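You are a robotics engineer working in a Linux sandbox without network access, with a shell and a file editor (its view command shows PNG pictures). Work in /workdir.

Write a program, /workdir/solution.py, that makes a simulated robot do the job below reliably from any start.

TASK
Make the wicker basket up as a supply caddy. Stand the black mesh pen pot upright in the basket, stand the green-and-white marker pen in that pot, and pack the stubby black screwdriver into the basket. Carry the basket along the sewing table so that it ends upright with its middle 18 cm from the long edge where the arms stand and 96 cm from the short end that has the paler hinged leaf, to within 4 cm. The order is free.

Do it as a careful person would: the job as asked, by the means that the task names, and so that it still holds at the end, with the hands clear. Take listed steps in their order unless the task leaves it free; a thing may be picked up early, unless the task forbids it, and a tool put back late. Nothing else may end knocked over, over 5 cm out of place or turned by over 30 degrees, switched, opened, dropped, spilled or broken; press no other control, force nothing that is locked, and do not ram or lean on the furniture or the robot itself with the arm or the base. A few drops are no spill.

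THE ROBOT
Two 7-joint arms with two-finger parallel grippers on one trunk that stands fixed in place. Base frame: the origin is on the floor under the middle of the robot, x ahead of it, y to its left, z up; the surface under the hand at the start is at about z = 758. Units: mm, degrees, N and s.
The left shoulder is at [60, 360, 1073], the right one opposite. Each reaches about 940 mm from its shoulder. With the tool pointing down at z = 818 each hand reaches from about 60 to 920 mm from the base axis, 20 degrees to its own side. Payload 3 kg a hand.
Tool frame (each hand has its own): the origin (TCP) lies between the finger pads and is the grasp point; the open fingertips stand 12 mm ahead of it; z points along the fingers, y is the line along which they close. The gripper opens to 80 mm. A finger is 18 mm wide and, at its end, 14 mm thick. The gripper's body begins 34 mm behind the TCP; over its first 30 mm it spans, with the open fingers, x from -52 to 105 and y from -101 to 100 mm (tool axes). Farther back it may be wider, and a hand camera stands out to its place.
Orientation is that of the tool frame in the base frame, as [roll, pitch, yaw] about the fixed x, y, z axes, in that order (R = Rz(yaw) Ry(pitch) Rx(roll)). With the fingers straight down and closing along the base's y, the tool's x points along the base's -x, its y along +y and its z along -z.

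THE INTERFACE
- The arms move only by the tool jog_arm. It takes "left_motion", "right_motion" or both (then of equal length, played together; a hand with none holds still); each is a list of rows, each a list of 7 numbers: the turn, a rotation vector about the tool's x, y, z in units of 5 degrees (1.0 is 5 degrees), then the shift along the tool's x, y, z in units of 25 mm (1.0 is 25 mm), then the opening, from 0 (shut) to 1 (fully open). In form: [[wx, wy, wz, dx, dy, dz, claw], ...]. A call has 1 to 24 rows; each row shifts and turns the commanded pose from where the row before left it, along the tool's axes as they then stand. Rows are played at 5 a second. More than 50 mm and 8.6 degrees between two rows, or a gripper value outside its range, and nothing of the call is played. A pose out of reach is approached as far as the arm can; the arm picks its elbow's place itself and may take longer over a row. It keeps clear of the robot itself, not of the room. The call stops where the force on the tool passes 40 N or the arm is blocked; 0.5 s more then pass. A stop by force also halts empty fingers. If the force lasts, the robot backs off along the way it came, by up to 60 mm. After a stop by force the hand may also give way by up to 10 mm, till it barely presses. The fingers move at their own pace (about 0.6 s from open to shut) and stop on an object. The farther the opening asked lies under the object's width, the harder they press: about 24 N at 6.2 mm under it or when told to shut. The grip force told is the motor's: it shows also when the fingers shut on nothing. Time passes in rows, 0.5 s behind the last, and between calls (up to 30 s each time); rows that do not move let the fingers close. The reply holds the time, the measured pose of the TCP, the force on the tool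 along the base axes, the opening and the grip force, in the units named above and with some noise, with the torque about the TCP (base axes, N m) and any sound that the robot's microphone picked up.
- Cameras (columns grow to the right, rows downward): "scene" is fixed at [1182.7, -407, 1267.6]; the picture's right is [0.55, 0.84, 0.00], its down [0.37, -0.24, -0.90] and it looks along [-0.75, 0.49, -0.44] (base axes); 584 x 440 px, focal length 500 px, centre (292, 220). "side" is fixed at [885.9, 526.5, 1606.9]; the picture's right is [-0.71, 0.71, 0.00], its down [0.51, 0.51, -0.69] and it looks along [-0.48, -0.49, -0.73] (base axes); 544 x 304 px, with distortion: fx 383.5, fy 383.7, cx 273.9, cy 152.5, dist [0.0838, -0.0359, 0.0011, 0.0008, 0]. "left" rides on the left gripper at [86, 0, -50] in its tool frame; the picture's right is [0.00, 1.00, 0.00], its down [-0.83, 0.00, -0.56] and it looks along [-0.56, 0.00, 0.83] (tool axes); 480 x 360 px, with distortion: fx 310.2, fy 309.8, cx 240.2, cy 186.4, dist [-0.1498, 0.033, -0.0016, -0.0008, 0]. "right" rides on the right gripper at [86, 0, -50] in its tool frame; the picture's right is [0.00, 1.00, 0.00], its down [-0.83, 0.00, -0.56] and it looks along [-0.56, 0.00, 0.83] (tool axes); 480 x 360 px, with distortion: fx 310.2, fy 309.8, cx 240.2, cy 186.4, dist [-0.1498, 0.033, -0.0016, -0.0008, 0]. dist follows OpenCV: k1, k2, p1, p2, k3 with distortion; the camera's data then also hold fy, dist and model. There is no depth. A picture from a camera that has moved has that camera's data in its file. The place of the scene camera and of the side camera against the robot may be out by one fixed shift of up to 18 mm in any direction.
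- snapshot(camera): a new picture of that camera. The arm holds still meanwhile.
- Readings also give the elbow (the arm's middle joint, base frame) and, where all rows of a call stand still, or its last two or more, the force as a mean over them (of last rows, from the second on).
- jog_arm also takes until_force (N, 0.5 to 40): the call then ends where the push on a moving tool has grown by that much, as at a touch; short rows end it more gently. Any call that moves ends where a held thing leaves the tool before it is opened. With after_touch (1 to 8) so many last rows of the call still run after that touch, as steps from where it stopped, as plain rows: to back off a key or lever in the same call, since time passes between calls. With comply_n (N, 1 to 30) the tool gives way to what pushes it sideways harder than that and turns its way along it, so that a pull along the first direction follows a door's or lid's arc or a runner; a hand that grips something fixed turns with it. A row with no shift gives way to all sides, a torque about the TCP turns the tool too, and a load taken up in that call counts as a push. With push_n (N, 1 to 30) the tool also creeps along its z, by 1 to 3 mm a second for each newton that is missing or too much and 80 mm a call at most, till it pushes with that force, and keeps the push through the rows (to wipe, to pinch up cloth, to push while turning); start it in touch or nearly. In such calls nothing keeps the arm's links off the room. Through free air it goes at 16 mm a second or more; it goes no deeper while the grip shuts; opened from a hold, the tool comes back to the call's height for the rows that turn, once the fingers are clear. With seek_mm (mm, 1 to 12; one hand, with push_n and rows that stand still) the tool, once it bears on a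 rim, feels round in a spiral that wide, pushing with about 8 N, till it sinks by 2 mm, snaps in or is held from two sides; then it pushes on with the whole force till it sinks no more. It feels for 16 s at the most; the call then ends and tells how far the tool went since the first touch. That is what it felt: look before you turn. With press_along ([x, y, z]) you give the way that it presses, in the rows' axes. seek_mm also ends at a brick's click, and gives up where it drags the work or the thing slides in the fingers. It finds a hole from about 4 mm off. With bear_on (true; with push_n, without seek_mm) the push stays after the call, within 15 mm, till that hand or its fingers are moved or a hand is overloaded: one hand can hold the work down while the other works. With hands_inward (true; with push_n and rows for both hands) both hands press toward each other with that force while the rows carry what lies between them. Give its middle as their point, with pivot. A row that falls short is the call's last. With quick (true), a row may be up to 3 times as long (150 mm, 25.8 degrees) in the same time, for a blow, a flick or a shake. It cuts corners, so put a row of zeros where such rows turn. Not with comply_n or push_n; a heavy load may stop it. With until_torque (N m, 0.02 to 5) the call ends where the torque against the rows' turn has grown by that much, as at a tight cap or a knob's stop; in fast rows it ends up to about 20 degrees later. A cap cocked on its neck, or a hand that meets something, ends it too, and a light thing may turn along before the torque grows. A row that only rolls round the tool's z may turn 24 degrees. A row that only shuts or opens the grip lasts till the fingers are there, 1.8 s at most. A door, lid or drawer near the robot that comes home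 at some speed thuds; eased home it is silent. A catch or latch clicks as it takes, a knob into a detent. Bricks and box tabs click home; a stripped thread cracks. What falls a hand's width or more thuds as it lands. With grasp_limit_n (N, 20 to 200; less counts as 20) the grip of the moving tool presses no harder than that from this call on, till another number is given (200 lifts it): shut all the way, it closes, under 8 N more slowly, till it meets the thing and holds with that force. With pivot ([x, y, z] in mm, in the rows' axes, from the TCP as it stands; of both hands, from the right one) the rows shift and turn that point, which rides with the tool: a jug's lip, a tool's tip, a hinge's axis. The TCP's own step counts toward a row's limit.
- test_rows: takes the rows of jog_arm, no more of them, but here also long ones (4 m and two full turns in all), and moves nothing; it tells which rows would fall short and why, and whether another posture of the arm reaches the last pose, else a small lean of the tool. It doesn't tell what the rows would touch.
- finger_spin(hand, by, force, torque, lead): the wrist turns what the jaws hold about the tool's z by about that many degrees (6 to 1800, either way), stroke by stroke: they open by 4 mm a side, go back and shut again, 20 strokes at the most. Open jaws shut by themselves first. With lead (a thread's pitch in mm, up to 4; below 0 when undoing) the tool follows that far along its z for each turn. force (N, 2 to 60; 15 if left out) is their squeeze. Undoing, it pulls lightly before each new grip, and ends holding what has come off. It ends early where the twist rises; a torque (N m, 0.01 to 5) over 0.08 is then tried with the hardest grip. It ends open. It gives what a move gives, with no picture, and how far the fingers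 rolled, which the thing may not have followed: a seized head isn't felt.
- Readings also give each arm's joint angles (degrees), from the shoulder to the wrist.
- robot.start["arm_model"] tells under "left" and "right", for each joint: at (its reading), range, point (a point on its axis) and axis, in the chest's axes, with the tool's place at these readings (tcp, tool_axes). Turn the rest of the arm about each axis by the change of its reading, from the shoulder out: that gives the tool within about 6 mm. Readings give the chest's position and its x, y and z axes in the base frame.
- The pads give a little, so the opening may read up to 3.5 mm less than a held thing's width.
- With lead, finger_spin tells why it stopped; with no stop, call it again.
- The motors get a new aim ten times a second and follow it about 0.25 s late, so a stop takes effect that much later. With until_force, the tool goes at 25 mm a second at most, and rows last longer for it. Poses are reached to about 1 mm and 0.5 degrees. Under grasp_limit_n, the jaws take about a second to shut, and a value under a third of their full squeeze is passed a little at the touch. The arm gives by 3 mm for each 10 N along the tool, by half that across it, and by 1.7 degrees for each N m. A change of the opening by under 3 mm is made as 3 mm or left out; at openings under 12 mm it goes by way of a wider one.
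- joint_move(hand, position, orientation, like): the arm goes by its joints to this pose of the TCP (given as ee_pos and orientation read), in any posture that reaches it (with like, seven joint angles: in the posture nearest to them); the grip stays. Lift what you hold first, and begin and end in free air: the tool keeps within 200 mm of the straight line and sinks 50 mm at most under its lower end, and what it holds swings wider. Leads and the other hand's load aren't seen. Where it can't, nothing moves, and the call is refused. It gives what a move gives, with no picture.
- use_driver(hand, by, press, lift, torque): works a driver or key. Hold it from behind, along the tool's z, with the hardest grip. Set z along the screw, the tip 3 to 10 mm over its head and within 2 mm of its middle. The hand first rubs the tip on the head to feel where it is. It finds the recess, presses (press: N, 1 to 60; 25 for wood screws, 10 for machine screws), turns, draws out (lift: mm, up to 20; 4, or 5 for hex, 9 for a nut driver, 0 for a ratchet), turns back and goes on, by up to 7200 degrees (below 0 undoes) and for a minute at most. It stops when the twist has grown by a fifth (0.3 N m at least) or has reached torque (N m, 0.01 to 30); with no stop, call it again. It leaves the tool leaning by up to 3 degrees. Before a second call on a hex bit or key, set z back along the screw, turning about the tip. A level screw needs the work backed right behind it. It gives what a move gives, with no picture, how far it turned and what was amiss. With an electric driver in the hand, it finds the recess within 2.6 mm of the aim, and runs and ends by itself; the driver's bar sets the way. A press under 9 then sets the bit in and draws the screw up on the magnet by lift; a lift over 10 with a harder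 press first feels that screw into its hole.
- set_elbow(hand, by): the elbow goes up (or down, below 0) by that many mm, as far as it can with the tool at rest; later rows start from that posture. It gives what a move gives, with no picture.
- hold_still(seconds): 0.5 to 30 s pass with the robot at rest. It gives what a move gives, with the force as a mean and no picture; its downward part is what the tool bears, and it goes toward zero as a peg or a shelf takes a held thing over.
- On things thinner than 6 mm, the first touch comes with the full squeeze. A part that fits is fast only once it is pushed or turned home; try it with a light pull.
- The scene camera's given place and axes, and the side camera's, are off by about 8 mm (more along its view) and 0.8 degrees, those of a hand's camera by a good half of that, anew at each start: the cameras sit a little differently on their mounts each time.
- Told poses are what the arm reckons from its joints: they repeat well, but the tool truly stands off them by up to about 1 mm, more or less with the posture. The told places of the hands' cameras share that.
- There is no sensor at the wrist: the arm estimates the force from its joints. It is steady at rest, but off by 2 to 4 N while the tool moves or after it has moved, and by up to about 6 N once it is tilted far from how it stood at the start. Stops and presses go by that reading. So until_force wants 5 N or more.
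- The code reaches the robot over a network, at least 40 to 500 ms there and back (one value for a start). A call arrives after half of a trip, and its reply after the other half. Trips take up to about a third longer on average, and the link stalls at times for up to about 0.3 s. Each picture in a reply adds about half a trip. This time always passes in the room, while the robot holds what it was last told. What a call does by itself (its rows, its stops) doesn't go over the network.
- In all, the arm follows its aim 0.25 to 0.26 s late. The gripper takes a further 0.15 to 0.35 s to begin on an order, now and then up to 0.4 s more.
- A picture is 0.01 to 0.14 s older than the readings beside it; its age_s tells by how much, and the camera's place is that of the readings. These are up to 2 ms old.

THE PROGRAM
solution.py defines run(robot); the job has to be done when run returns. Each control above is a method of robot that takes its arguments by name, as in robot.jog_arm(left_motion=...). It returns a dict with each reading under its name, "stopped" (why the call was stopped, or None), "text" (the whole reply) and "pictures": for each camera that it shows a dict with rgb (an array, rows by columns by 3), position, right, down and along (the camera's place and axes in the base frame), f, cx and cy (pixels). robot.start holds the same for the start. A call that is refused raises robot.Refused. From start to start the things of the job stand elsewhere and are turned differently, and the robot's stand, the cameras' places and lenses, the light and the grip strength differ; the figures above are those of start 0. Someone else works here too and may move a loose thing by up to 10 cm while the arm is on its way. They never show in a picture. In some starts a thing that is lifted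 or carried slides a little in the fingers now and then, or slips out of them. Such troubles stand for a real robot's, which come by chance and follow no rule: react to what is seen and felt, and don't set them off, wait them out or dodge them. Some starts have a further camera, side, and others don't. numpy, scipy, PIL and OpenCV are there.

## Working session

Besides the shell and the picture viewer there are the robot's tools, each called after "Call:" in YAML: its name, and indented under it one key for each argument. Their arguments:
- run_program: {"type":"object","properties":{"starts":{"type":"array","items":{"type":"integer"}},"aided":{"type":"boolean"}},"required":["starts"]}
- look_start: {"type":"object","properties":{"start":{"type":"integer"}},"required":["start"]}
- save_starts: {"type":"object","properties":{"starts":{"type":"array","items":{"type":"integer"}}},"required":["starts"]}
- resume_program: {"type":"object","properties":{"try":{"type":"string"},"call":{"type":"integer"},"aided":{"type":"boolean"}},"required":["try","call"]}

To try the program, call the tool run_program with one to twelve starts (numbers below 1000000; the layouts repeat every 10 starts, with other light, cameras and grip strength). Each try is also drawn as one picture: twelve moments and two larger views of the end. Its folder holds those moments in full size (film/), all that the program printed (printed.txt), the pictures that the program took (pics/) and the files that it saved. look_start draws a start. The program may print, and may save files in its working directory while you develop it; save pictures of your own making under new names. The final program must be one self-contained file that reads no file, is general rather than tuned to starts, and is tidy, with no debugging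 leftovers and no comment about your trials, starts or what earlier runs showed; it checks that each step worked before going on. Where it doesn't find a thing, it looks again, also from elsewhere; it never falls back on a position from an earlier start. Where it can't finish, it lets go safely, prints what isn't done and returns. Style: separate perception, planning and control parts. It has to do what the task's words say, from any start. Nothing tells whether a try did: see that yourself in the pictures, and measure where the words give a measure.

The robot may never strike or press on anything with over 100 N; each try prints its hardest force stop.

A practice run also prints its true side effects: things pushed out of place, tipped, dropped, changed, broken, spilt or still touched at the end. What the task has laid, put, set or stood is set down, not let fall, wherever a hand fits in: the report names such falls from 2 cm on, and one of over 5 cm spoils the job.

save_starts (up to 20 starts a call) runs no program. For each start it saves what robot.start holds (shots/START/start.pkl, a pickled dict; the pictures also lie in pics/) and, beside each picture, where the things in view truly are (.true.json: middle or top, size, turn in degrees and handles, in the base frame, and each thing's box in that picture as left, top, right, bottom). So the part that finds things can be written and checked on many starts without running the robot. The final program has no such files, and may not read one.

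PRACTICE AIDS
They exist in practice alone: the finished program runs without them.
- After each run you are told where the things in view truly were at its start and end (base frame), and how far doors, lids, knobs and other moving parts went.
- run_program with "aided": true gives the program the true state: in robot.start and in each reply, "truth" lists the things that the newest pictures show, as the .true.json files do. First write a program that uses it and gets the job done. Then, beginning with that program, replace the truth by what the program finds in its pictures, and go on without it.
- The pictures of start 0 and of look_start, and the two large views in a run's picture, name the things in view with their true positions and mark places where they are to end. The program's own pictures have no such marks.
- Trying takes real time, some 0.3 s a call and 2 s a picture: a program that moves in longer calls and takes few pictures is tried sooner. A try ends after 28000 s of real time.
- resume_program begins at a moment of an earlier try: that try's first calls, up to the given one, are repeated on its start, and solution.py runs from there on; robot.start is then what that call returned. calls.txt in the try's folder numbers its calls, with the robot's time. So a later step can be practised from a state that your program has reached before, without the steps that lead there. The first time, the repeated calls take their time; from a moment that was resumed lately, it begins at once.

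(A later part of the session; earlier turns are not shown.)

```bash
cd /workdir; cat dev/src/20_planning.py
```

```text
# ======================================================================================
# Planning: many hand poses are tried against a model of the scene and ranked by the room they leave
# ======================================================================================

ROOM_NEEDED, ROOM_AMPLE = 5.0, 22.0
GROUND_CREDIT = 20.0           # heights are known far better than places, so a hand may pass nearer the table
OPENING = {DRIVER: 64.0, POT: 40.0, STRADDLED_POT: FULL_OPENING, MARKER: 54.0, BASKET: 44.0}   # on the way to a thing
RELEASE = {DRIVER: 52.0, POT: 28.0, STRADDLED_POT: FULL_OPENING, MARKER: 40.0, BASKET: 40.0}
GRIP_AT = {DRIVER: 3.0, POT: 80.0, STRADDLED_POT: 42.0, MARKER: 47.0}  # along the thing's axis
RIM_GRIP_Z, RIM_GRIP_AT = TABLE_Z + 82.0, np.array([154.5, 104.5])
WALL_FLARE, CARRY_LIFT = 8.0, 38.0
FIRST_LIFT, WELL_INSIDE = 25.0, 220.0      # a load is lifted higher only this far from the table's edge
SLIDING_SLOPE = 36.0           # at this slope of the basket's floor, everything on it slides
ROLLING_OPENING, ROLLING_STROKE = 12.0, 50.0   # a pot that is rolled under the fingertips goes half as far as they do
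RESTING_HEIGHT = {**LYING_HEIGHT, POT: 0.0, STRADDLED_POT: LYING_HEIGHT[POT]}
DRIVER_OFF_MIDDLE = 26.0       # as far along the basket as a hand fits in; the pot takes the other half
HEADINGS = np.arange(-60.0, 480.0, 15.0)


@dataclass(frozen=True, eq=False)
class Scene:
    table: Table
    things: dict

    def plus(self, *things):
        return replace(self, things={**self.things, **{thing.kind: thing for thing in things}})

    def minus(self, *kinds):
        return replace(self, things={kind: thing for kind, thing in self.things.items() if kind not in kinds})

    def contents(self):
        """The things that are in the basket."""
        basket = self.things[BASKET]
        return [thing for kind, thing in self.things.items() if kind != BASKET and basket.covers(thing.origin)]

    def loose(self):
        """The small things that are outside the basket."""
        return [thing for kind, thing in self.things.items() if kind != BASKET and thing not in self.contents()]

    def with_basket_at(self, basket):
        """The scene after the basket has gone there with all that is in it."""
        before, after = (np.r_[place.origin, heading_of(place.axis), 0, 0] for place in (self.things[BASKET], basket))
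        return self.plus(basket, *(thing.seen_from(before).carried_to(after) for thing in self.contents()))

    def distance(self, points):
        return np.min([self.table.machine_distance(points)] + [thing.distance(points) for thing in self.things.values()], axis=0)

    def room_for_hand(self, poses, opening, touched=None):
        """Least distance of the hand from everything; its fingers may be at the touched thing."""
        spheres = np.vstack([HAND_BODY, finger_spheres(opening)])
        centres = placed_spheres(spheres, poses)
        gaps = np.minimum(self.minus(touched).distance(centres),
                          centres[..., 2] - support_height(centres, self.things[BASKET]) + GROUND_CREDIT)
        if touched in self.things:
            body = slice(len(HAND_BODY))
            gaps[..., body] = np.minimum(gaps[..., body], self.things[touched].distance(centres[..., body, :]) + 8)
        return (gaps - spheres[:, 3]).min(axis=-1)

    def room_for_arm(self, hand, poses):
        points = forearm_points(hand, poses)
        return np.minimum(self.distance(points), points[..., 2] - TABLE_Z).min(axis=-1) - FOREARM_RADIUS

    def room_for_load(self, poses, load):
        spheres = load.spheres()
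        return (self.distance(placed_spheres(spheres, poses)) - spheres[:, 3]).min(axis=-1)

    def room_to_shift(self, thing, centres):
        """Room that the thing has with its spheres at these centres; how close it is already does not count against it."""
        others, spheres = self.minus(thing.kind), thing.spheres()
        before, after = ((others.distance(points) - spheres[:, 3]).min(axis=-1) for points in (spheres[:, :3], centres))
        return after - min(before, 0)

    def room_under_way(self, hand, poses, load):
        """Least distance from everything of the hand, its arm and its load, if it has one."""
        gaps = np.minimum(self.room_for_hand(poses, OPENING[load.grip] if load else FULL_OPENING), self.room_for_arm(hand, poses))
        return np.minimum(gaps, self.room_for_load(poses, load)).min() if load else gaps.min()


@dataclass(frozen=True, eq=False)
class Option:
    """A pose for a hand, the way along which it leaves that pose and, for a grasp, its opening on the way in."""
    hand: str
    pose: np.ndarray
    merit: float
    way_out: np.ndarray
    opening: float = FULL_OPENING

    def backed_off(self, distance):
        return shifted(self.pose, self.way_out * distance)


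def reach_margin(hand, poses):
    """Roughly how far the arm is from its full stretch (mm) or its wrist from its stop (degrees)."""
    pointing = tool_axes(poses)[..., 2]
    flange = poses[..., :3] - WRIST_BEHIND * pointing - SHOULDER[hand]
    sideways = flange - (flange * pointing).sum(axis=-1, keepdims=True) * pointing
    stretch = length(flange - WRIST_OFFSET * normalised(sideways))
    twist = np.abs(poses[..., 3] - heading_of(flange) - (180 - 45 * SIDE[hand]))
    return np.min([ARM_STRETCH - stretch, stretch - ARM_FOLDED, WRIST_TWIST - twist], axis=0)


def ease(hand, poses):
    """Zero for a posture well within the arm's range, and the lower the nearer it is to a limit."""
    return 0.25 * np.minimum(reach_margin(hand, poses) - 50, 0)


def ranked(scene, hand, poses, room, liking, ways_out=UP):
    """The poses that have room and are in reach, the best first."""
    room = np.minimum(room, scene.room_for_arm(hand, poses))
    merit = np.minimum(room, ROOM_AMPLE) + ease(hand, poses) + liking
    usable = (room > ROOM_NEEDED) & (reach_margin(hand, poses) > 0)
    ways_out = np.broadcast_to(ways_out, (len(poses), 3))
    return [Option(hand, poses[i], merit[i], ways_out[i]) for i in np.argsort(-merit) if usable[i]]


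def best_first(options):
    return sorted(options, key=lambda option: -option.merit)


def shunning(options, poses):
    """The options, marked down where they are near those poses, and doubly so where they are turned alike."""
    def penalty(option):
        return sum(15 * np.exp(-(length(option.pose[:3] - pose[:3]) / 70) ** 2) * (1 + (length(option.pose[3:] - pose[3:]) < 14))
                   for pose in poses)

    return [replace(option, merit=option.merit - penalty(option)) for option in options] if poses else options


def arm_gap(hand, poses, other_spheres):
    """Distance of the hand and its wrist, at each pose, from the other arm."""
    points = placed_spheres(grid([0], [0], [-50, -130, -WRIST_BEHIND]), poses)
    return (length(points[..., None, :] - other_spheres[:, :3]) - other_spheres[:, 3]).min(axis=(-1, -2)) - 110


def posed(points, headings, pitches, rolls=0.0):
    poses = np.zeros((len(headings), 6))
    poses[:, :3], poses[:, 3], poses[:, 4], poses[:, 5] = points, headings, pitches, rolls
    return poses


def level_pitch(load):
    """The pitch of the hand at which a pot held by its wall is upright, or another held thing level."""
    slope = np.degrees(np.arctan2(load.axis[2], load.axis[0]))
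    return wrapped(slope + 90) if load.grip == POT else wrapped(slope - 40, 180) + 40


def holding(load, points, headings, tilts=0.0):
    """Poses that bring the origin of what the hand holds to the points, so much tilted from its rest."""
    poses = posed(points, headings, level_pitch(load) + tilts)
    return shifted(poses, -tool_axes(poses) @ load.origin)


def plan_look(scene, hand, point, distance, near_heading, along=None):
    """Poses from which the hand's camera has the point in the clear part of its picture:
    from above, or at a slant along a heading."""
    headings, pitches = (grid(HEADINGS, CAMERA_TILT + np.arange(-32, 9, 8)) if along is None
                         else grid(along + np.arange(-180, 721, 180), [-8, 0])).T
    poses = posed(point, headings, pitches)
    sight = np.radians(CAMERA_TILT - 6)
    poses = shifted(poses, -tool_axes(poses) @ (CAMERA_AT + distance * np.array([-np.sin(sight), 0, np.cos(sight)])))
    liking = -0.5 * np.abs(pitches - CAMERA_TILT + 6) - 0.04 * np.abs(headings - near_heading)
    return ranked(scene, hand, poses, scene.room_for_hand(poses, FULL_OPENING) - 25, liking)


def plan_watch(scene, hand):
    """Poses on the hand's own side from which its camera sees into the basket, past the other hand."""
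    bearings, elevations, pitches = grid(np.arange(60, 131, 10) * SIDE[hand], [42, 48], [-20, -10, 0]).T
    slant = unit(bearings) * np.cos(np.radians(elevations))[:, None] + UP * np.sin(np.radians(elevations))[:, None]
    poses = posed(scene.things[BASKET].origin + UP * 80 + 460 * slant, bearings % 360, pitches)
    poses = shifted(poses, -tool_axes(poses) @ CAMERA_AT)
    liking = -0.1 * np.abs(np.abs(bearings) - 100) - 0.3 * np.abs(pitches + 90 - CAMERA_TILT - elevations - 5)
    return ranked(scene, hand, poses, scene.room_for_hand(poses, FULL_OPENING) - 25, liking)


@dataclass(frozen=True, eq=False)
class Grasps:
    """Poses for taking a thing, and how much each is liked."""
    poses: np.ndarray
    liking: np.ndarray
    opening: float
    ways_out: np.ndarray = field(default_factory=UP.copy)


def swept(rod, poses, headings):
    """Centres of the spheres of a rod that lies along these headings, once the fingers at each pose have swept it in line."""
    centres = rod.spheres()[:, :3]
    alongs = ((centres - poses[:, None, :3]) * unit(headings)[:, None]).sum(axis=-1, keepdims=True)
    return at_height(poses[:, None, :3] + alongs * unit(poses[:, 3])[:, None], centres[:, 2])


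def rod_grasps(scene, rod, opening, alongs, pitches, skews=(0,), rolls=(0,), asides=(0,)):
    """Grasps of a lying rod. The fingers are so far along it toward the hand's back, so much askew
    and so far aside."""
    alongs, pitches, skews, rolls, asides, turns = grid(alongs, pitches, skews, rolls, asides, np.arange(-180, 721, 180)).T
    headings = heading_of(rod.axis) + turns
    points = (rod.origin + rod.axis * GRIP_AT[DRIVER] * (rod.kind == DRIVER)
              - unit(headings) * alongs[:, None] + unit(headings + skews + 90) * asides[:, None])
    poses = posed(points, headings + skews, pitches, rolls)
    finger_drop = np.abs(tool_axes(poses)[:, 2]) @ [FINGER_WIDTH / 2, opening / 2 + 14, 12]
    poses[:, 2] = np.maximum(poses[:, 2], support_height(rod.origin, scene.things[BASKET]) + finger_drop + 2.5)
    slant = np.radians(np.abs(skews))
    gaps = (opening / 2 - np.abs(asides)) * np.cos(slant) - FINGER_WIDTH / 2 * np.sin(slant) - LYING_HEIGHT[rod.kind]
    liking = np.minimum(gaps, 16) - 0.15 * np.abs(skews) - 0.05 * np.abs(alongs) - np.abs(rolls)
    usable = (gaps > 3) & (scene.room_to_shift(rod, swept(rod, poses, headings)) > -2)
    return Grasps(poses[usable], liking[usable], opening)


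def wall_grasps(pot, height, pitches):
    """Grasps of a standing pot by its wall."""
    headings, sides, pitches = grid(HEADINGS, [-90, 90], pitches).T
    points = pot.origin + UP * height + unit(headings + sides) * (POT_RADIUS - POT_WALL / 2)
    return Grasps(posed(points, headings, pitches), -0.2 * np.abs(pitches) - 0.02 * np.abs(headings - 180), OPENING[POT])


def proper_grasps(scene, thing):
    """Sets of grasps by which the fingers hold the thing as the job needs it."""
    if thing.kind == DRIVER:
        yield rod_grasps(scene, thing, OPENING[DRIVER], [0], [-15, 0, 10, 20])
    elif thing.kind == MARKER:
        grasps = rod_grasps(scene, thing, OPENING[MARKER], [GRIP_AT[MARKER]], [0, 15, 25, 32, 37])
        yield replace(grasps, liking=0.6 * grasps.poses[:, 4])
    elif thing.upright:
        yield wall_grasps(thing, GRIP_AT[POT], [-15, 0, 15])


def righting_grasps(_, pot):
    """The same for a lying pot, by its wall, so that a turn of the hand stands it up."""
    headings, sides = grid(heading_of(pot.axis) + [-180, 180, 540], [-90, 90]).T
    points = pot.origin + pot.axis * (POT_HEIGHT - 11) + unit(headings + sides) * (POT_RADIUS - POT_WALL / 2)
    poses = posed(points + UP * 4, headings, 63.0)
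    yield Grasps(poses, np.full(len(poses), 25.0), OPENING[POT], -tool_axes(poses)[..., 2])


def straddling_grasps(pot):
    """Grasps round a lying pot. A hand that leans sideways gets deeper into the basket."""
    leans = np.vstack([grid([0, 20, 40], [0]), grid([0], [-24, -16, -8, 8, 16, 24])])
    headings, alongs, rises, choices = grid(heading_of(pot.axis) + np.arange(-180, 721, 180), [0, 35], [10, 14, 18], range(len(leans))).T
    points = pot.origin + pot.axis * GRIP_AT[STRADDLED_POT] - unit(headings) * alongs[:, None]
    pitches, rolls = leans[choices.astype(int)].T
    ways_out = -tool_axes(posed(points, headings, 0.0, rolls))[..., 2]
    poses = posed(points + ways_out * rises[:, None], headings, pitches, rolls)
    return Grasps(poses, -1.5 * rises - 0.1 * alongs - 0.1 * np.abs(rolls), OPENING[STRADDLED_POT], ways_out)


def makeshift_grasps(scene, thing):
    """The same for holds that only serve to bring the thing to a better place on the table."""
    if thing.kind == DRIVER:
        yield rod_grasps(scene, thing, OPENING[DRIVER], [0], [-15, 0, 15, 28, 40], np.arange(-39, 40, 13), rolls=[-12, 0, 12])
    elif thing.kind == MARKER:
        alongs, pitches = np.arange(-50, 51, 25), [-15, 0, 15, 27, 37]
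        yield rod_grasps(scene, thing, OPENING[MARKER], alongs, pitches, np.arange(-40, 41, 20))
        if thing in scene.contents():
            yield rod_grasps(scene, thing, FULL_OPENING, alongs, pitches, np.arange(-56, 57, 8), asides=np.arange(-24, 25, 8))
    elif thing.upright:
        yield wall_grasps(thing, POT_HEIGHT - 9, [20, 30])
    else:
        yield from righting_grasps(scene, thing)
        yield straddling_grasps(thing)


def plan_grasp(scene, kind, sets_of_grasps):
    """Ways to take the thing with one of those grasps; a proper one for the screwdriver also has to fit into the basket."""
    thing, options = scene.things[kind], []
    for grasps in sets_of_grasps(scene, thing):
        room = np.min([scene.room_for_hand(shifted(grasps.poses, grasps.ways_out * distance), grasps.opening, touched=kind)
                       for distance in (0, 40, 80)], axis=0)
        for hand in HANDS:
            liking = grasps.liking - 0.02 * length(thing.origin - SHOULDER[hand])
            options += [replace(option, opening=grasps.opening)
                        for option in ranked(scene, hand, grasps.poses, room, liking, grasps.ways_out)]
    if kind == DRIVER and sets_of_grasps is proper_grasps:
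        places = [plan_packing(scene.minus(kind), option.hand, thing.seen_from(option.pose)) for option in options]
        options = [replace(option, merit=option.merit + place[0].merit) for option, place in zip(options, places) if place]
    return best_first(options)


def plan_any_grasp(scene, kind):
    return plan_grasp(scene, kind, proper_grasps) or plan_grasp(scene, kind, makeshift_grasps)


def plan_unpacking(scene, kind):
    """Which other thing to take out of the basket, and how, so that a hand fits in for this one; or None."""
    others = [thing.kind for thing in scene.contents() if thing.kind != kind]
    for group in [*([other] for other in others), others]:
        if plan_any_grasp(scene.minus(*group), kind):
            for other in group:
                if grasps := plan_any_grasp(scene, other):
                    return other, grasps
    return None


def plan_correction(scene, before, option):
    """The same grasp on the thing as it lies now, or None if that takes more than a small step."""
    thing = scene.things[before.kind]
    pose = moved_with(option.pose, before, thing)
    small = length(pose[:3] - option.pose[:3]) < 25 and thing.axis @ before.axis > np.cos(np.radians(15))
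    room = scene.room_for_hand(pose, option.opening, touched=thing.kind)
    return replace(option, pose=pose) if small and room > 1 else None


def plan_packing(scene, hand, load):
    """Ways to set the screwdriver or the pot on the basket's floor."""
    basket = scene.things[BASKET]
    if load.kind == DRIVER:
        along, across, headings = grid([-DRIVER_OFF_MIDDLE, 0, DRIVER_OFF_MIDDLE], np.arange(-40, 41, 8),
                                       heading_of(basket.axis) + np.arange(-90, 631, 180)).T
        liking = 1.5 * np.abs(along)
    else:
        along, across, headings = grid(np.arange(-80, 81, 8), [-32, -16, 0, 16, 32], HEADINGS[::2]).T
        liking = -0.35 * np.hypot(along, across) - 0.02 * np.abs(headings - 180)
    points = (basket.origin + np.outer(along, basket.axis) + np.outer(across, np.cross(UP, basket.axis))
              + UP * (BASKET_FLOOR + RESTING_HEIGHT[load.kind]))
    poses = holding(load, points, headings)
    room = np.minimum(scene.room_for_hand(poses, RELEASE[load.kind]), scene.room_for_load(poses, load))
    return ranked(scene, hand, poses, room, liking - 0.02 * length(points - SHOULDER[hand]))


def plan_standing(scene, hand, load):
    """Ways to lower the marker into the pot, so that it comes to lean where no hand will have to be."""
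    floor = scene.things[POT].origin + UP * POT_FLOOR
    depth, play = POT_HEIGHT - POT_FLOOR, POT_RADIUS - POT_WALL - CAP_RADIUS
    headings, leans = grid(HEADINGS, [8, 12, 16, 20]).T
    sway = depth / 2 * np.tan(np.radians(leans))
    feet = floor + unit(headings) * sway[:, None]
    rising = normalised(UP * depth - 2 * unit(headings) * sway[:, None])
    poses = holding(load, feet + rising * MARKER_HALF, headings, leans - 90)
    room = np.minimum(scene.room_for_hand(poses, RELEASE[MARKER], touched=POT), play - sway + 3)

    def room_to_carry(heading):
        leaning = normalised(UP * depth - unit(heading) * (play + 12))
        later = scene.plus(Thing(MARKER, floor + unit(heading) * 12 + leaning * MARKER_HALF, leaning))
        carries = plan_carry(later, later.things[BASKET])
        return carries[0].merit if carries else -40.0

    prospects = {heading: room_to_carry(heading) for heading in set(headings % 360)}
    return ranked(scene, hand, poses, room, [0.5 * prospects[heading % 360] for heading in headings], rising)


def plan_putting_down(scene, hand, load, near):
    """Ways to set a held thing on a free part of the table, where a hand can take it again with ease."""
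    from_edge, from_end, headings = grid([120, 160, 200], np.arange(150, TABLE_LENGTH - 150, 50), HEADINGS[::2]).T
    points = scene.table.place(from_edge, from_end) + UP * RESTING_HEIGHT[load.grip]
    poses = holding(load, points, headings)
    inside_edge = scene.table.coordinates(placed_spheres(load.spheres(), poses))[0].min(axis=-1)
    room = np.min([scene.room_for_hand(poses, FULL_OPENING), scene.room_for_load(poses, load), inside_edge - 60], axis=0)
    room[scene.things[BASKET].covers(points)] = 0
    liking = 0.5 * np.minimum(scene.distance(points + UP * 40) - 160, 0) - 0.03 * length(points - near) + 0.05 * from_edge
    if load.grip != STRADDLED_POT:
        return ranked(scene, hand, poses, room, liking - 0.05 * np.abs(headings - 180))
    facing_arm = (tool_axes(poses) @ load.axis) @ unit(180 + 45 * SIDE[hand])
    options = ranked(scene, hand, poses, room, liking + 30 * facing_arm)[:200]
    sequels = [plan_grasp(scene.plus(load.carried_to(option.pose)), POT, righting_grasps) for option in options]
    return [replace(option, merit=option.merit + (sequel[0].merit if sequel else -100)) for option, sequel in zip(options, sequels)]


def moved_with(poses, before, after):
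    """Where tool poses go that ride with a thing from one place to another."""
    turn = wrapped(heading_of(after.axis) - heading_of(before.axis))
    poses = np.array(poses, float)
    poses[..., :3] = after.origin + (poses[..., :3] - before.origin) @ Rotation.from_euler("z", turn, degrees=True).as_matrix().T
    poses[..., 3] += turn
    return poses


def carry_routes(poses, before, after):
    """Waypoints in step for the two hands, so that they keep their distance while the basket turns."""
    turn = wrapped(heading_of(after.axis) - heading_of(before.axis))
    count = int(max(length(after.origin - before.origin) / 8, abs(turn) / 1.5, 1)) + 1
    shares = (1 - np.cos(np.linspace(0, np.pi, count + 1)[1:])) / 2
    places = [replace(before, origin=before.origin + (after.origin - before.origin) * share,
                      axis=unit(heading_of(before.axis) + turn * share)) for share in shares]
    return {hand: [moved_with(pose, before, place) for place in places] for hand, pose in poses.items()}


def plan_rolling(scene):
    """Ways to put the fingertips on a lying pot, and a stroke that rolls it to where they fit round it; or None."""
    pot = scene.things[POT]
    strokes = []
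    for way in unit(heading_of(pot.axis) + np.arange(0, 360, 30.0)):
        rolled = replace(pot, origin=pot.origin + way * ROLLING_STROKE / 2)
        if scene.room_to_shift(pot, rolled.spheres()[:, :3]) > -2:
            grasps = plan_grasp(scene.plus(rolled), POT, makeshift_grasps)
            strokes += [(grasp.merit - 15 * abs(way @ pot.axis), way) for grasp in grasps[:1]]
    if not strokes:
        return None
    way = max(strokes, key=lambda stroke: stroke[0])[1]
    top = pot.origin + pot.axis * POT_HEIGHT / 2 + UP * POT_RADIUS
    poses = posed(top + 12 * UP - 8 * way, heading_of(pot.axis) + np.arange(-180, 721, 180), 0.0)
    room = scene.room_for_hand(poses, ROLLING_OPENING, touched=POT)
    options = [option for hand in HANDS for option in ranked(scene, hand, poses, room, -0.02 * length(top - SHOULDER[hand]))]
    return options and (options, way * ROLLING_STROKE)


def plan_tipping(scene, kind):
    """The way down which the thing has to slide toward the basket's middle, and the lift that such a slope needs."""
    basket = scene.things[BASKET]
    place = basket.level_coordinates(scene.things[kind].spheres()[:, :3].mean(axis=0))
    way = np.argmax(np.abs(place) / (BASKET_FOOT - 65))
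    downhill = -np.sign(place[way]) * [basket.axis, np.cross(UP, basket.axis)][way]
    return downhill, BASKET_FOOT[way] * np.sin(np.radians(SLIDING_SLOPE)) + 10


def tipping_routes(poses, downhill, steepest):
    """Waypoints in step for the two hands, which slowly tip what they hold and level it again."""
    pivot = np.mean(list(poses.values()), axis=0)[:3]

    def tipped(pose, slope):
        turn = Rotation.from_rotvec(np.cross(UP, downhill) * slope, degrees=True)
        roll, pitch, heading = (turn * Rotation.from_matrix(tool_axes(pose))).as_euler("xyz", degrees=True)
        return np.r_[pivot + turn.apply(pose[:3] - pivot), pose[3] + wrapped(heading - pose[3]), -pitch, wrapped(roll - 180)]

    slopes = steepest * np.r_[np.linspace(0, 1, 19), np.ones(3), np.linspace(1, 0, 10)]
    return {hand: [tipped(pose, slope) for slope in slopes] for hand, pose in poses.items()}


@dataclass(frozen=True, eq=False)
class Carry:
    """Where each hand takes the basket's rim, and where the basket goes."""
    grips: dict
    target: Thing
    merit: float


def plan_carry(scene, target):
    """Ways to carry the basket there, with the hands on opposite points of its rim."""
    if any(target.covers(thing.spheres()[:, :3], 10).any() for thing in scene.loose()):
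        return []
    basket = scene.things[BASKET]
    arrived = scene.with_basket_at(target)
    frame = np.stack([basket.axis, np.cross(UP, basket.axis)])
    holds = ([((RIM_GRIP_AT[0], offset), 0, offset) for offset in (0, -25, 25, -50, 50)]
             + [((offset, RIM_GRIP_AT[1]), 90, 40 + abs(offset) / 4) for offset in (-70, 70, -95, 95)])
    carries = []
    for place, facing, awkward in holds:
        offset, outward = np.array(place) @ frame, heading_of(basket.axis) + facing
        way = 1 if unit(outward)[1] > 0 else -1
        grips = {}
        for hand in HANDS:
            end = way * SIDE[hand]
            turns, laps = grid([-90, 90], [-360, 0, 360, 720]).T
            poses = posed(at_height(basket.origin + end * offset, RIM_GRIP_Z), outward + 90 - 90 * end + turns + laps,
                          0.0, np.sign(turns) * WALL_FLARE)
            later = moved_with(poses, basket, target)
            fitting = (reach_margin(hand, poses) > 0) & (reach_margin(hand, later) > 0)
            poses, later = poses[fitting], later[fitting]
            if len(poses):
                room = np.minimum(scene.room_for_hand(poses, OPENING[BASKET], touched=BASKET),
                                  arrived.room_for_hand(later, OPENING[BASKET], touched=BASKET))
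                grips[hand] = ranked(scene, hand, poses, room, ease(hand, later) - 0.01 * np.abs(poses[:, 3] - 180))
        if all(grips.get(hand) for hand in HANDS):
            best = {hand: grips[hand][0] for hand in HANDS}
            carries.append(Carry(best, target, min(option.merit for option in best.values()) - 0.1 * abs(awkward)))
    return best_first(carries)


def plan_making_room(scene, kind, grasps):
    """A short carry of the basket after which a hand fits at the thing with one of those grasps, or None."""
    basket = scene.things[BASKET]
    loose = np.vstack([thing.spheres() for thing in scene.loose()])

    def gap(shift, lift):
        spheres = loose[loose[:, 2] + loose[:, 3] > TABLE_Z + lift]
        return (box_distance(basket.level_coordinates(spheres[:, :3] - shift), BASKET_RIM) - spheres[:, 3]).min(initial=np.inf)

    shifts = at_height(grid(np.arange(-60, 61, 30), np.arange(-240, 241, 40)), 0.0)
    best = None
    for shift in shifts[np.argsort(length(shifts))][1:]:
        target = replace(basket, origin=basket.origin + shift)
        depth = np.abs(np.stack([target.axis, np.cross(UP, target.axis)]) @ scene.table.inward) @ BASKET_FOOT
        on_table = depth < scene.table.coordinates(target.origin)[0] < MACHINE_FROM - 115 - depth
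        gaps = [gap(shift * part, CARRY_LIFT) for part in np.linspace(0, 1, 5)]
        if not (on_table and min(gaps) > min(gaps[0], 15) - 2 and gap(shift, 0) > 20):
            continue
        arrived = scene.with_basket_at(target)
        options = plan_grasp(arrived, kind, grasps)
        carries = plan_carry(scene, target) if options else []
        if carries:
            room = arrived.room_for_hand(options[0].pose, options[0].opening + 30, touched=kind)
            merit = options[0].merit + min(room, ROOM_AMPLE) + carries[0].merit - 0.1 * length(shift)
            best = max(best or (merit, target), (merit, target), key=lambda entry: entry[0])


def plan_goal(scene, view):
    """The basket at its goal: square to the table, and a little aside where that keeps it off other things."""
    basket, table = scene.things[BASKET], scene.table
    heading = heading_of(basket.axis) - wrapped(heading_of(basket.axis) - heading_of(table.inward), 90)
    shifts = grid(*[np.arange(-16, 17, 4)] * 2)
    shifts = shifts[length(shifts) <= 17]
    middles = table.place(*(shifts + GOAL).T)
    around = grid(np.arange(-180, 181, 4), np.arange(-130, 131, 4))
    weights = ramp(box_distance(around, BASKET_FOOT), 22, 2)
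    points = middles[:, None] + around @ np.stack([unit(heading), unit(heading + 90)])
    clutter = ramp(clutter_at(view, points), 0.5, 0.9) * (table.coordinates(points)[0] > 10)
    return Thing(BASKET, middles[(clutter @ weights + 0.6 * length(shifts)).argmin()], unit(heading))


def interpolated(start, waypoints, step, turn):
    """Poses from the start through the waypoints, at most so far (mm) and so much turned (degrees) apart."""
    poses = [np.asarray(start, float)]
    for waypoint in waypoints:
        change = waypoint - poses[-1]
        count = int(np.ceil(max(length(change[:3]) / step, length(change[3:]) / turn, 1e-6)))
        poses.extend(np.linspace(poses[-1], waypoint, count + 1)[1:])
    return np.array(poses)


def plan_lifting(scene, option, load, height):
    """Waypoints for lifting a load off the table. Where there is room, it is drawn in from the edge while still low."""
    start = option.backed_off(FIRST_LIFT)
    for distance in np.arange(WELL_INSIDE - scene.table.coordinates(load.carried_to(start).origin)[0], 10, -25):
        waypoints = shifted([shifted(start, UP * 10), option.backed_off(height)], scene.table.inward * distance)
        poses = interpolated(start, waypoints, 15, 10)
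        if min(scene.room_under_way(option.hand, poses, load), reach_margin(option.hand, poses).min()) > ROOM_AMPLE:
            return waypoints
    return [option.backed_off(height)]


def plan_routes(scene, hand, start, end, load):
    """Lists of waypoints between two poses in free air, the lowest and most direct first."""
    wanted = min(ROOM_AMPLE, scene.room_under_way(hand, np.array([start, end]), load) - 2)
    twist = abs(end[3] - start[3])
    routes = []
    for z in np.arange(min(start[2], end[2]), TABLE_Z + 380, 30):
        first, last = (np.r_[pose[:2], max(pose[2], z), pose[3:]] for pose in (start, end))
        middle = (first + last) / 2
        middle[:2] += (SHOULDER[hand][:2] + [430, -100 * SIDE[hand]] - middle[:2]) * min(twist / 300, 0.6)
        middle[4:] *= 0.3
        for detour, waypoints in ((0, [first, last, end]), (40, [first, middle, last, end])):
            poses = interpolated(start, waypoints, 20, 10)
            strain = max(20 - reach_margin(hand, poses).min(), 0)
            crowding = max(wanted - scene.room_under_way(hand, poses, load), 0)
            routes.append((z + detour + 4 * strain + 100 * crowding, waypoints))
    return [waypoints for _, waypoints in sorted(routes + [(np.inf, [end])], key=lambda route: route[0])]
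```

```bash
cd /workdir; cat dev/src/10_perception.py
```

```text
# ======================================================================================
# Perception: a thing's outline is laid over colour maps of the pictures and moved till it fits
# ======================================================================================

SURE = {"table": 0.45, BASKET: 0.4, POT: 0.54, DRIVER: 0.6, MARKER: 0.45, "marker in pot": 0.3, "held marker": 0.4}
LIKELY = -0.18                 # a fit this far short of sure is worth a second look


def ramp(values, zero, one):
    return np.clip((values - zero) / (one - zero), 0, 1)


def log_colours(rgb):
    """Logarithms of the colour channels, and of red and blue against green."""
    logs = np.log(cv2.GaussianBlur(rgb.astype(np.float32), (0, 0), 0.8) + 6)
    return logs, logs[..., 0] - logs[..., 1], logs[..., 2] - logs[..., 1]


def wood_tint(rgb):
    """Red and blue against green of the table's wood: the reddest large area of a picture."""
    _, red, blue = log_colours(rgb)
    warm = (blue < -0.15) & (red > 0.1)
    wood = warm & (np.abs(red - np.percentile(red[warm], 75)) < 0.08)
    return float(np.median(red[wood])), float(np.median(blue[wood]))


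class View:
    """One picture with its camera, as maps of how much each pixel looks like each material."""

    def __init__(self, picture, tint, camera_shift=0.0, robot_spheres=np.empty((0, 4))):
        self.position = np.asarray(picture["position"], float) + camera_shift
        self.axes = np.array([picture["right"], picture["down"], picture["along"]], float)
        self.focal = picture["f"], picture.get("fy", picture["f"])
        self.centre = picture["cx"], picture["cy"]
        self.dist = picture.get("dist", np.zeros(5))

        logs, red, blue = log_colours(picture["rgb"])
        red, blue = red - tint[0], blue - tint[1]
        yellow = -(red + 1.16 * blue)
        colourless = ramp(cv2.dilate(blue, np.ones((5, 5))), 0.9, 0.65) * ramp(red, -0.8, -0.65)     # nor the edge of blue cloth
        grey = colourless * ramp(blue, 0.05, 0.3)
        warm = (blue < 0.15) & (red > -0.35)
        light = logs[..., 1] - np.median(logs[..., 1][warm] if warm.mean() > 0.02 else logs[..., 1])
        self.maps = {
            "wood": ramp(red, -0.27, -0.12) * ramp(blue, 0.35, 0.2) * ramp(red, 0.35, 0.2),
            "wicker": np.minimum(ramp(yellow, 0.06, 0.18), ramp(yellow, 0.55, 0.4)) * ramp(blue, 0.3, 0.18),
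            "black": grey * ramp(light, 0.55, 0.15),
            "mesh": colourless * ramp(blue, 0.0, 0.55) * ramp(light, 0.55, 0.15),
            "white": grey * ramp(light, 0.0, 0.5),
            "green": ramp(red, -0.52, -0.75) * ramp(blue, 0.4, 0.22) * ramp(blue, -0.45, -0.3),
            "brightness": np.exp(logs[..., 1])}
        hidden = self._hidden_by(robot_spheres, red.shape)
        for values in self.maps.values():
            values[hidden] = np.nan

    def _hidden_by(self, spheres, shape):
        mask = np.zeros(shape, np.uint8)
        columns, rows = self.project(spheres[:, :3])
        radii = self.focal[0] * spheres[:, 3] / np.maximum((spheres[:, :3] - self.position) @ self.axes[2], 1)
        for column, row, radius in zip(columns, rows, radii):
            if abs(column) + abs(row) < 2000:
                cv2.circle(mask, (int(column), int(row)), int(radius), 1, -1)
        return mask > 0

    def project(self, points):
        """Columns and rows of the points; those behind the camera land far outside."""
        local = (points - self.position) @ self.axes.T
        depth = np.maximum(local[..., 2], 1e-3)
        x, y = np.clip(local[..., 0] / depth, -9, 9), np.clip(local[..., 1] / depth, -9, 9)
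        k1, k2, p1, p2, k3 = self.dist
        r2 = x * x + y * y
        gain = 1 + r2 * (k1 + r2 * (k2 + r2 * k3))
        column = self.centre[0] + self.focal[0] * (x * gain + 2 * p1 * x * y + p2 * (r2 + 2 * x * x))
        row = self.centre[1] + self.focal[1] * (y * gain + p1 * (r2 + 2 * y * y) + 2 * p2 * x * y)
        return np.where((r2 < 2.5) & (local[..., 2] > 20), column, -1e4), row

    def shows(self, point):
        """Whether the point lies within the picture."""
        column, row = self.project(point)
        rows, columns = self.maps["wood"].shape
        return 0 < column < columns and 0 < row < rows

    def sample(self, material, points):
        """The map's values at the points; NaN where they are not in sight."""
        columns, rows = self.project(points)
        return map_coordinates(self.maps[material], [rows, columns], order=1, cval=np.nan)

    def contrast(self, material, inner, outer, needed=0.7):
        """How much more of the material the inner probes meet than their outer partners."""
        return mean_in_sight(self.sample(material, inner) - self.sample(material, outer), needed)


def mean_in_sight(values, needed):
    """Mean over the last axis, marked down where less than the needed share is in sight."""
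    return np.nansum(values, axis=-1) / np.maximum(np.isfinite(values).sum(axis=-1), needed * values.shape[-1])


def by_score(score, seeds):
    """The seeds, the one with the highest score first."""
    if not len(seeds):
        return seeds
    return seeds[np.argsort(-np.concatenate([score(seeds[i:i + 2000]) for i in range(0, len(seeds), 2000)]))]


def best_fit(score, seeds, steps, keep=5):
    """The parameters with the highest score, and that score, climbing from the best seeds."""
    moves = grid(*[[0, -1, 1]] * len(steps)) * steps
    fits = []
    for parameters in by_score(score, seeds)[:keep]:
        for scale in (1.0, 0.5, 0.25, 0.125):
            for _ in range(8):
                trials = parameters + moves * scale
                values = score(trials)
                parameters = trials[values.argmax()]
                if values.argmax() == 0:
                    break
        fits.append((parameters, float(values.max())))
    return max(fits, key=lambda fit: fit[1], default=(np.zeros(len(steps)), 0.0))


def turned(spots, headings):
    """Rows of x, y and heading: each of the spots with each of the headings."""
    return np.c_[np.repeat(spots[:, :2], len(headings), axis=0), np.tile(headings, len(spots))]


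def find_camera_shift(view, pose, opening):
    """How far a hand camera sits from its told place, in the tool frame, going by where the white
    fingers are in its picture."""
    starts, ends = FINGER_EDGES[:, 0], FINGER_EDGES[:, 1]
    outward = normalised(ends - starts)[:, ::-1] * [-1, 1]
    on_edges = np.linspace(starts, ends, 6)[1:-1] + [opening / 2, 0]

    def probes(way):
        points = np.concatenate([on_edges + way * gap * outward for gap in (0.5, 1.4)]).reshape(-1, 2)
        return np.vstack([np.c_[np.full(len(points), FINGER_WIDTH / 2), points * [finger, 1]] for finger in (-1, 1)])

    def score(shifts):
        inner, outer = (view.sample("brightness", pose[:3] + (probes(way) - shifts[:, None]) @ tool_axes(pose).T) for way in (-1, 1))
        return mean_in_sight(np.tanh((inner - outer) / 100), 0.7)

    return best_fit(score, grid(*[np.arange(-15, 15.1, 1.25)] * 3), [0.8] * 3)[0]


def find_table(views):
    """The table's corner at the end that has the pale leaf, or None."""
    def probes(corners, offsets):
        inward = unit(corners[:, 2])[:, None]
        offsets = np.asarray(offsets, float)
        return (at_height(corners, TABLE_Z)[:, None] + offsets[:, :1] * inward
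                + offsets[:, 1:] * np.cross(inward, UP))

    def score(edge_length, depths):
        edge = [((depth, along), (-depth, along)) for along in np.arange(40, edge_length, 25) for depth in depths]
        end = [((across, depth), (across, -depth)) for across in np.arange(40, 290, 15) for depth in depths]

        def contrast(corners, pairs):
            inner, outer = (probes(corners, side) for side in zip(*pairs))
            steps = [view.sample("wood", inner) - view.sample("wood", outer) for view in views]
            return mean_in_sight(np.concatenate(steps, axis=-1), 0.5 / len(views))

        return lambda corners: (contrast(corners, edge) + contrast(corners, end)) / 2

    seeds = grid(np.arange(300, 650, 16), np.arange(450, 1100, 16), np.arange(-15, 16, 3))
    rough, _ = best_fit(score(600, [14]), seeds, [8, 8, 1.5])
    corner, quality = best_fit(score(1400, [3, 6, 12]), rough + grid([0], [0], np.arange(-3, 3.1, 0.5)), [4, 4, 0.3], keep=2)
    on_leaf = probes(corner[None], grid(np.arange(350, 450, 15), np.arange(50, 230, 15)))
    leaf = max(mean_in_sight(view.sample("wicker", on_leaf), 0.1)[0] for view in views)
    if quality < SURE["table"] or leaf < 0.15:
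        return None
    return Table(at_height(corner, TABLE_Z), unit(corner[2]))


def basket_fit(view, poses, widths, needed=0.5):
    """How well wicker fills the outline that a basket at each (x, y, heading) would have."""
    outward = unit(np.r_[np.repeat([0, 180], 9), np.repeat([90, 270], 13), 45, 135, 225, 315].astype(float))[:, :2]
    spread = np.r_[np.tile(np.linspace(-1, 1, 9), 2), np.tile(np.linspace(-1, 1, 13), 2), np.zeros(4)]
    sign = np.where(np.abs(outward) > 0.1, np.sign(outward), spread[:, None])
    frames = np.stack([unit(poses[:, 2]), unit(poses[:, 2] + 90)], axis=1)
    rim_z = TABLE_Z + BASKET_HEIGHT - BASKET_WALL / 2
    rim, foot = (at_height(poses, z)[:, None] + (sign * (half - BASKET_CORNER) + outward * BASKET_CORNER) @ frames
                 for half, z in ((BASKET_RIM, rim_z), (BASKET_FOOT, TABLE_Z + 5)))
    normals = outward @ frames
    foot = view.position + (foot - view.position) * (view.position[2] - rim_z) / (view.position[2] - TABLE_Z - 5)
    outline = np.where(((foot - rim) * normals).sum(axis=-1, keepdims=True) > 0, foot, rim)
    inner, outer = (np.concatenate([outline + normals * side * width for width in widths], axis=1) for side in (-1, 1))
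    return view.contrast("wicker", inner, outer, needed)


def find_basket(view, spots):
    """The basket that fits best, with its middle near one of the spots. The floor may pass for wicker
    at a rough look, so a few places get a close one."""
    def rough(poses):
        return basket_fit(view, poses, (10, 24))

    seeds, places = by_score(rough, turned(spots, np.arange(0, 180, 10.0))), []
    while len(seeds) and len(places) < 3:
        near = length(seeds[:, :2] - seeds[0, :2]) < 60
        places.append(best_fit(rough, seeds[near][:3], [10, 10, 4])[0])
        seeds = seeds[~near]
    pose, quality = best_fit(lambda poses: basket_fit(view, poses, (2.5, 5, 9)), np.array(places), [4, 4, 1.5])
    return Thing(BASKET, at_height(pose, TABLE_Z), unit(pose[2]), quality)


def rim_in_place(views, basket):
    """Whether close views, each of a part of the rim, show the basket's outline where it should be."""
    pose = np.r_[basket.origin[:2], heading_of(basket.axis)]
    poses = pose + grid(np.arange(-110, 111, 5), np.arange(-110, 111, 5), [0])
    fits = sum(basket_fit(view, poses, (4, 10), needed=0.1) for view in views)
    return fits[length(poses - pose) <= 12].max() > 0.85 * fits.max()


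def rod_probes(view, origins, axes, stations):
    """Points at (along, across) on rods, across being the way their outline is seen from the view. A third and
    a fourth number are the radii of an end face and of a band round the rod, which a slanted view shifts."""
    along, aside, end_radius, band_radius = np.array([(*station, 0.0, 0.0)[:4] for station in stations]).T
    sight = normalised(origins - view.position)
    across = np.cross(axes, sight)
    slant = ((axes * sight).sum(axis=-1) / np.maximum(length(across), 0.55))[:, None]
    along = along + np.abs(slant) * end_radius * np.sign(along) + slant * band_radius
    return origins[:, None] + along[..., None] * axes[:, None] + aside[:, None] * normalised(across)[:, None]


def rod_contrast(view, origins, axes, material, pairs, needed=0.7):
    inner, outer = (rod_probes(view, origins, axes, side) for side in zip(*pairs))
    return view.contrast(material, inner, outer, needed)


def flanks(alongs, inner, outer):
    return [((along, side * inner), (along, side * outer)) for along in alongs for side in (-1, 1)]


def marker_fit(view, origins, axes):
    """How well a green cap and a white barrel lie where each of these markers has them."""
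    on_cap, on_barrel = (22.5, 0, 0, 8), (13.5, 0, 0, 8)
    cap = flanks(np.arange(24, 64, 6), 5.5, 13.5) + [((63, 0, 6), (72, 0, 6)), (on_cap, on_barrel)] * 2
    barrel = flanks(np.arange(-54, 13, 8), 5, 12.5) + [((-55, 0, 0, 8), (-64, 0, 0, 8)), (on_barrel, on_cap)] * 2
    parts = [rod_contrast(view, origins, axes, "green", cap, 0.5), rod_contrast(view, origins, axes, "white", barrel, 0.5)]
    return (np.min(parts, axis=0) + np.mean(parts, axis=0)) / 2


def driver_fit(view, origins, axes):
    """How well a black grip with a thin shaft lies where each of these screwdrivers has them."""
    sides = flanks([-12, -4, 4, 12], 13.5, 22) + flanks([-8, 8], 5, 30) + flanks([20, 27], 9.5, 19)
    butt = [((-20 + gap, across, 15), (-20 - gap, across, 15)) for gap in (2.5, 5, 10) for across in (-6, 0, 6)]
    front = [((31 - gap, across, 3), (31 + gap, across, 3)) for gap in (2.5, 5, 10) for across in (-7.5, 7.5)]
    grip = [rod_contrast(view, origins, axes, "black", pairs) for pairs in (sides[::2], sides[1::2], butt, front)]
    shaft = sum(rod_contrast(view, origins, axes, material, flanks(np.arange(44, 72, 4), 0.5, 8), 0.4)
                for material in ("black", "white"))
    return 0.3 * np.min(grip, axis=0) + 0.45 * np.average(grip, axis=0, weights=[2, 2, 1, 1]) + 0.25 * shaft.clip(max=1)


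def pot_ring(view, origins, axes, along, radius):
    """Points on a ring round each of these pots, and the way outward from the ring as the view sees it."""
    first = normalised(np.cross(axes, [0.013, 0.007, 1.0]))
    circle = unit(np.arange(0, 360, 12.0))
    radial = circle[:, :1] * first[:, None] + circle[:, 1:2] * np.cross(axes, first)[:, None]
    points = (origins + axes * along)[:, None] + radial * radius
    outward = normalised(np.cross(np.cross(axes[:, None], radial), points - view.position))
    return points, outward * np.sign((outward * radial).sum(axis=-1, keepdims=True))


def pot_fit(view, origins, axes):
    """How well a solid base and a thin rim lie where each of these pots has them."""
    def off_axis(points, along):
        """How far from the pot's axis the lines of sight through the points cross that level."""
        centres, rays = (origins + axes * along - view.position)[:, None], points - view.position
        share = (centres * axes[:, None]).sum(axis=-1) / ((rays * axes[:, None]).sum(axis=-1) + 1e-9)
        return length(rays * share[..., None] - centres)

    def steps(inner, outer):
        """Outer probes that meet another solid part of the pot tell nothing."""
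        on_pot = ((off_axis(outer, POT_FLOOR) < POT_RADIUS + 3)
                  | (np.abs(off_axis(outer, POT_HEIGHT - 3) - POT_RADIUS + 2) < 4))
        return np.where(on_pot, np.nan, np.tanh(2.5 * (view.sample("mesh", inner) - view.sample("mesh", outer))))

    rim, across = pot_ring(view, origins, axes, POT_HEIGHT - 2, POT_RADIUS - 1.5)
    ridge = mean_in_sight(np.fmin(*(steps(rim, rim + across * gap) for gap in (-6, 6))), 0.4)
    base, across = pot_ring(view, origins, axes, POT_FLOOR, POT_RADIUS)
    disc = mean_in_sight(np.hstack([steps(base - across * inner, base + across * outer)
                                    for inner, outer in ((3, 5), (6, 10), (14, 17))]), 0.4)
    return 0.6 * np.minimum(ridge + 0.2, disc) + 0.2 * (ridge + disc)


def lying_pot_fit(view, origins, axes):
    """The same for lying pots, whose mesh is seen doubled and so gives them an outline too."""
    def end(along, way):
        ring, outward = pot_ring(view, origins, axes, along, POT_RADIUS)
        steps = view.sample("black", ring - 3 * outward) - view.sample("black", ring + 5 * outward)
        return mean_in_sight(np.where(way * (outward * axes[:, None]).sum(axis=-1) > 0.4, steps, np.nan), 0.12)

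    pairs = flanks(np.arange(7, POT_HEIGHT, 12), POT_RADIUS - 7, POT_RADIUS + 5)
    sides = [rod_contrast(view, origins, axes, "black", pairs[side::2], 0.5) for side in (0, 1)]
    outline = np.tanh(2.5 * np.array([*sides, end(1, -1), end(POT_HEIGHT - 1, 1)]))
    return 0.6 * pot_fit(view, origins, axes) + 0.2 * (outline.min(axis=0) + outline.mean(axis=0))


def support_height(points, basket):
    """Height of what lies under the points: the basket's floor or the table."""
    return TABLE_Z + BASKET_FLOOR * basket.covers(at_height(points, TABLE_Z))


def behind_wall(view, points, basket):
    """Whether a wall of the basket stands between the camera and the points."""
    share = (TABLE_Z + BASKET_HEIGHT - points[..., 2:]) / (view.position[2] - points[..., 2:])
    at_rim = points + (view.position - points) * share
    return (box_distance(basket.level_coordinates(at_rim), BASKET_RIM) < 0) != basket.covers(points)


def find_resting(view, kind, spots, basket):
    """The marker, screwdriver or pot that fits best, resting near one of the spots."""
    lying_fit, material, anchor, spread = {MARKER: (marker_fit, "green", 43.0, 2.0), DRIVER: (driver_fit, "black", 0.0, 6.0),
                                           POT: (lying_pot_fit, "black", 0.0, 25.0)}[kind]

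    def lying(poses):
        axes = unit(poses[:, 2])
        return at_height(poses, support_height(poses, basket) + LYING_HEIGHT[kind]) - anchor * axes, axes

    def standing(poses):
        return at_height(poses, support_height(poses, basket)), np.tile(UP, (len(poses), 1))

    def search(fit, posture, height, headings, steps):
        points = at_height(spots, support_height(spots, basket) + height)
        patch = view.sample(material, points[:, None] + unit(np.arange(0, 360, 60.0)) * spread)
        likely = spots[(mean_in_sight(patch, 0.5) > 0.4) & ~behind_wall(view, points, basket)]
        pose, quality = best_fit(lambda poses: fit(view, *posture(poses)), turned(likely, headings), steps)
        origins, axes = posture(pose[None])
        return Thing(kind, origins[0], axes[0], quality)

    fits = [search(pot_fit, standing, POT_FLOOR, [0.0], [4, 4, 0])] if kind == POT else []
    if not fits or sureness(fits[0]) < 0:
        fits.append(search(lying_fit, lying, LYING_HEIGHT[kind], np.arange(0, 360, 10.0), [4, 4, 5]))
    return max(fits, key=sureness)


def find_marker_in_pot(view, pot):
    """The marker that fits best among those standing in the pot."""
    depth = POT_HEIGHT - POT_FLOOR
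    play = POT_RADIUS - POT_WALL - BARREL_RADIUS + 2

    def posture(rests, cap_up):
        """Rows of where the marker meets the pot's floor and where it passes the mouth."""
        foot = pot.origin + at_height(rests[:, :2], POT_FLOOR + 2)
        rising = normalised(at_height(rests[:, 2:] - rests[:, :2], depth))
        return foot + rising * MARKER_HALF, rising * cap_up

    def inside(rests):
        return np.maximum(length(rests[:, :2]), length(rests[:, 2:])) <= play

    seeds = grid(*[np.arange(-28, 29, 7)] * 4)
    markers = []
    for cap_up in (-1, 1):
        rest, quality = best_fit(lambda rests: marker_fit(view, *posture(rests, cap_up)) * inside(rests),
                                 seeds[inside(seeds)], [4] * 4)
        origins, axes = posture(rest[None], cap_up)
        markers.append(Thing(MARKER, origins[0], axes[0], quality))
    return max(markers, key=sureness)


def sureness(thing):
    """Above zero for a fit that is good enough to be the thing."""
    return thing.score - SURE["marker in pot" if thing.kind == MARKER and thing.upright else thing.kind]


def find_thing(view, kind, spots, known):
    """What fits best near the spots, given the other things that are known."""
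    if kind == BASKET:
        return find_basket(view, spots[::9])
    pot = known.get(POT)
    if kind == POT or not (pot and pot.upright):
        return find_resting(view, kind, spots, known[BASKET])
    in_pot = length((spots - pot.origin)[:, :2]) < POT_RADIUS + 8
    fits = [find_resting(view, kind, spots[~in_pot], known[BASKET])]
    if kind == MARKER and in_pot.any():
        fits.append(find_marker_in_pot(view, pot))
    return max(fits, key=sureness)


def find_near(view, kind, point, radius, table, known):
    """What fits best within the radius of the point."""
    spots = at_height(point[:2] + grid(*[np.arange(-radius, radius + 1, 6)] * 2), TABLE_Z)
    thing = find_thing(view, kind, spots[table.in_front(spots)], known)
    if kind == BASKET and thing.axis @ known[BASKET].axis < 0:
        return replace(thing, axis=-thing.axis)
    return thing


def find_held_marker(view, pose, expected):
    """The marker, in the tool frame, as it has swung between the pads of a hand at this pose."""
    way = np.sign(expected.origin @ expected.axis)       # +1: the cap points away from the fingers
    reach = abs(expected.origin @ expected.axis)

    def posture(slopes):
        outward = unit(slopes)[..., [0, 2, 1]]
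        return expected.origin + (outward - expected.axis * way) * reach, outward * way

    def score(holds):
        """Rows of the slope, and of how far the view may be out along the marker and across it."""
        origins, directions = posture(holds[:, 0])
        origins = origins + directions * holds[:, 1:2] + holds[:, 2:] * [0, 1, 0]
        fit = marker_fit(view, pose[:3] + origins @ tool_axes(pose).T, directions @ tool_axes(pose).T)
        return fit - 0.006 * length(origins - expected.origin).clip(max=15)

    hold, quality = best_fit(score, grid(np.arange(-10, 135, 3), np.arange(-16, 17, 4), [-5, 0, 5]), [2, 2, 1])
    return Thing(MARKER, *posture(hold[0]), quality)


def clutter_at(view, points):
    """From 0 to 1, how surely something other than the basket covers the table at the points."""
    points = at_height(points, TABLE_Z)
    return np.nan_to_num(1 - view.sample("wood", points) - view.sample("wicker", points)).clip(min=0)
```

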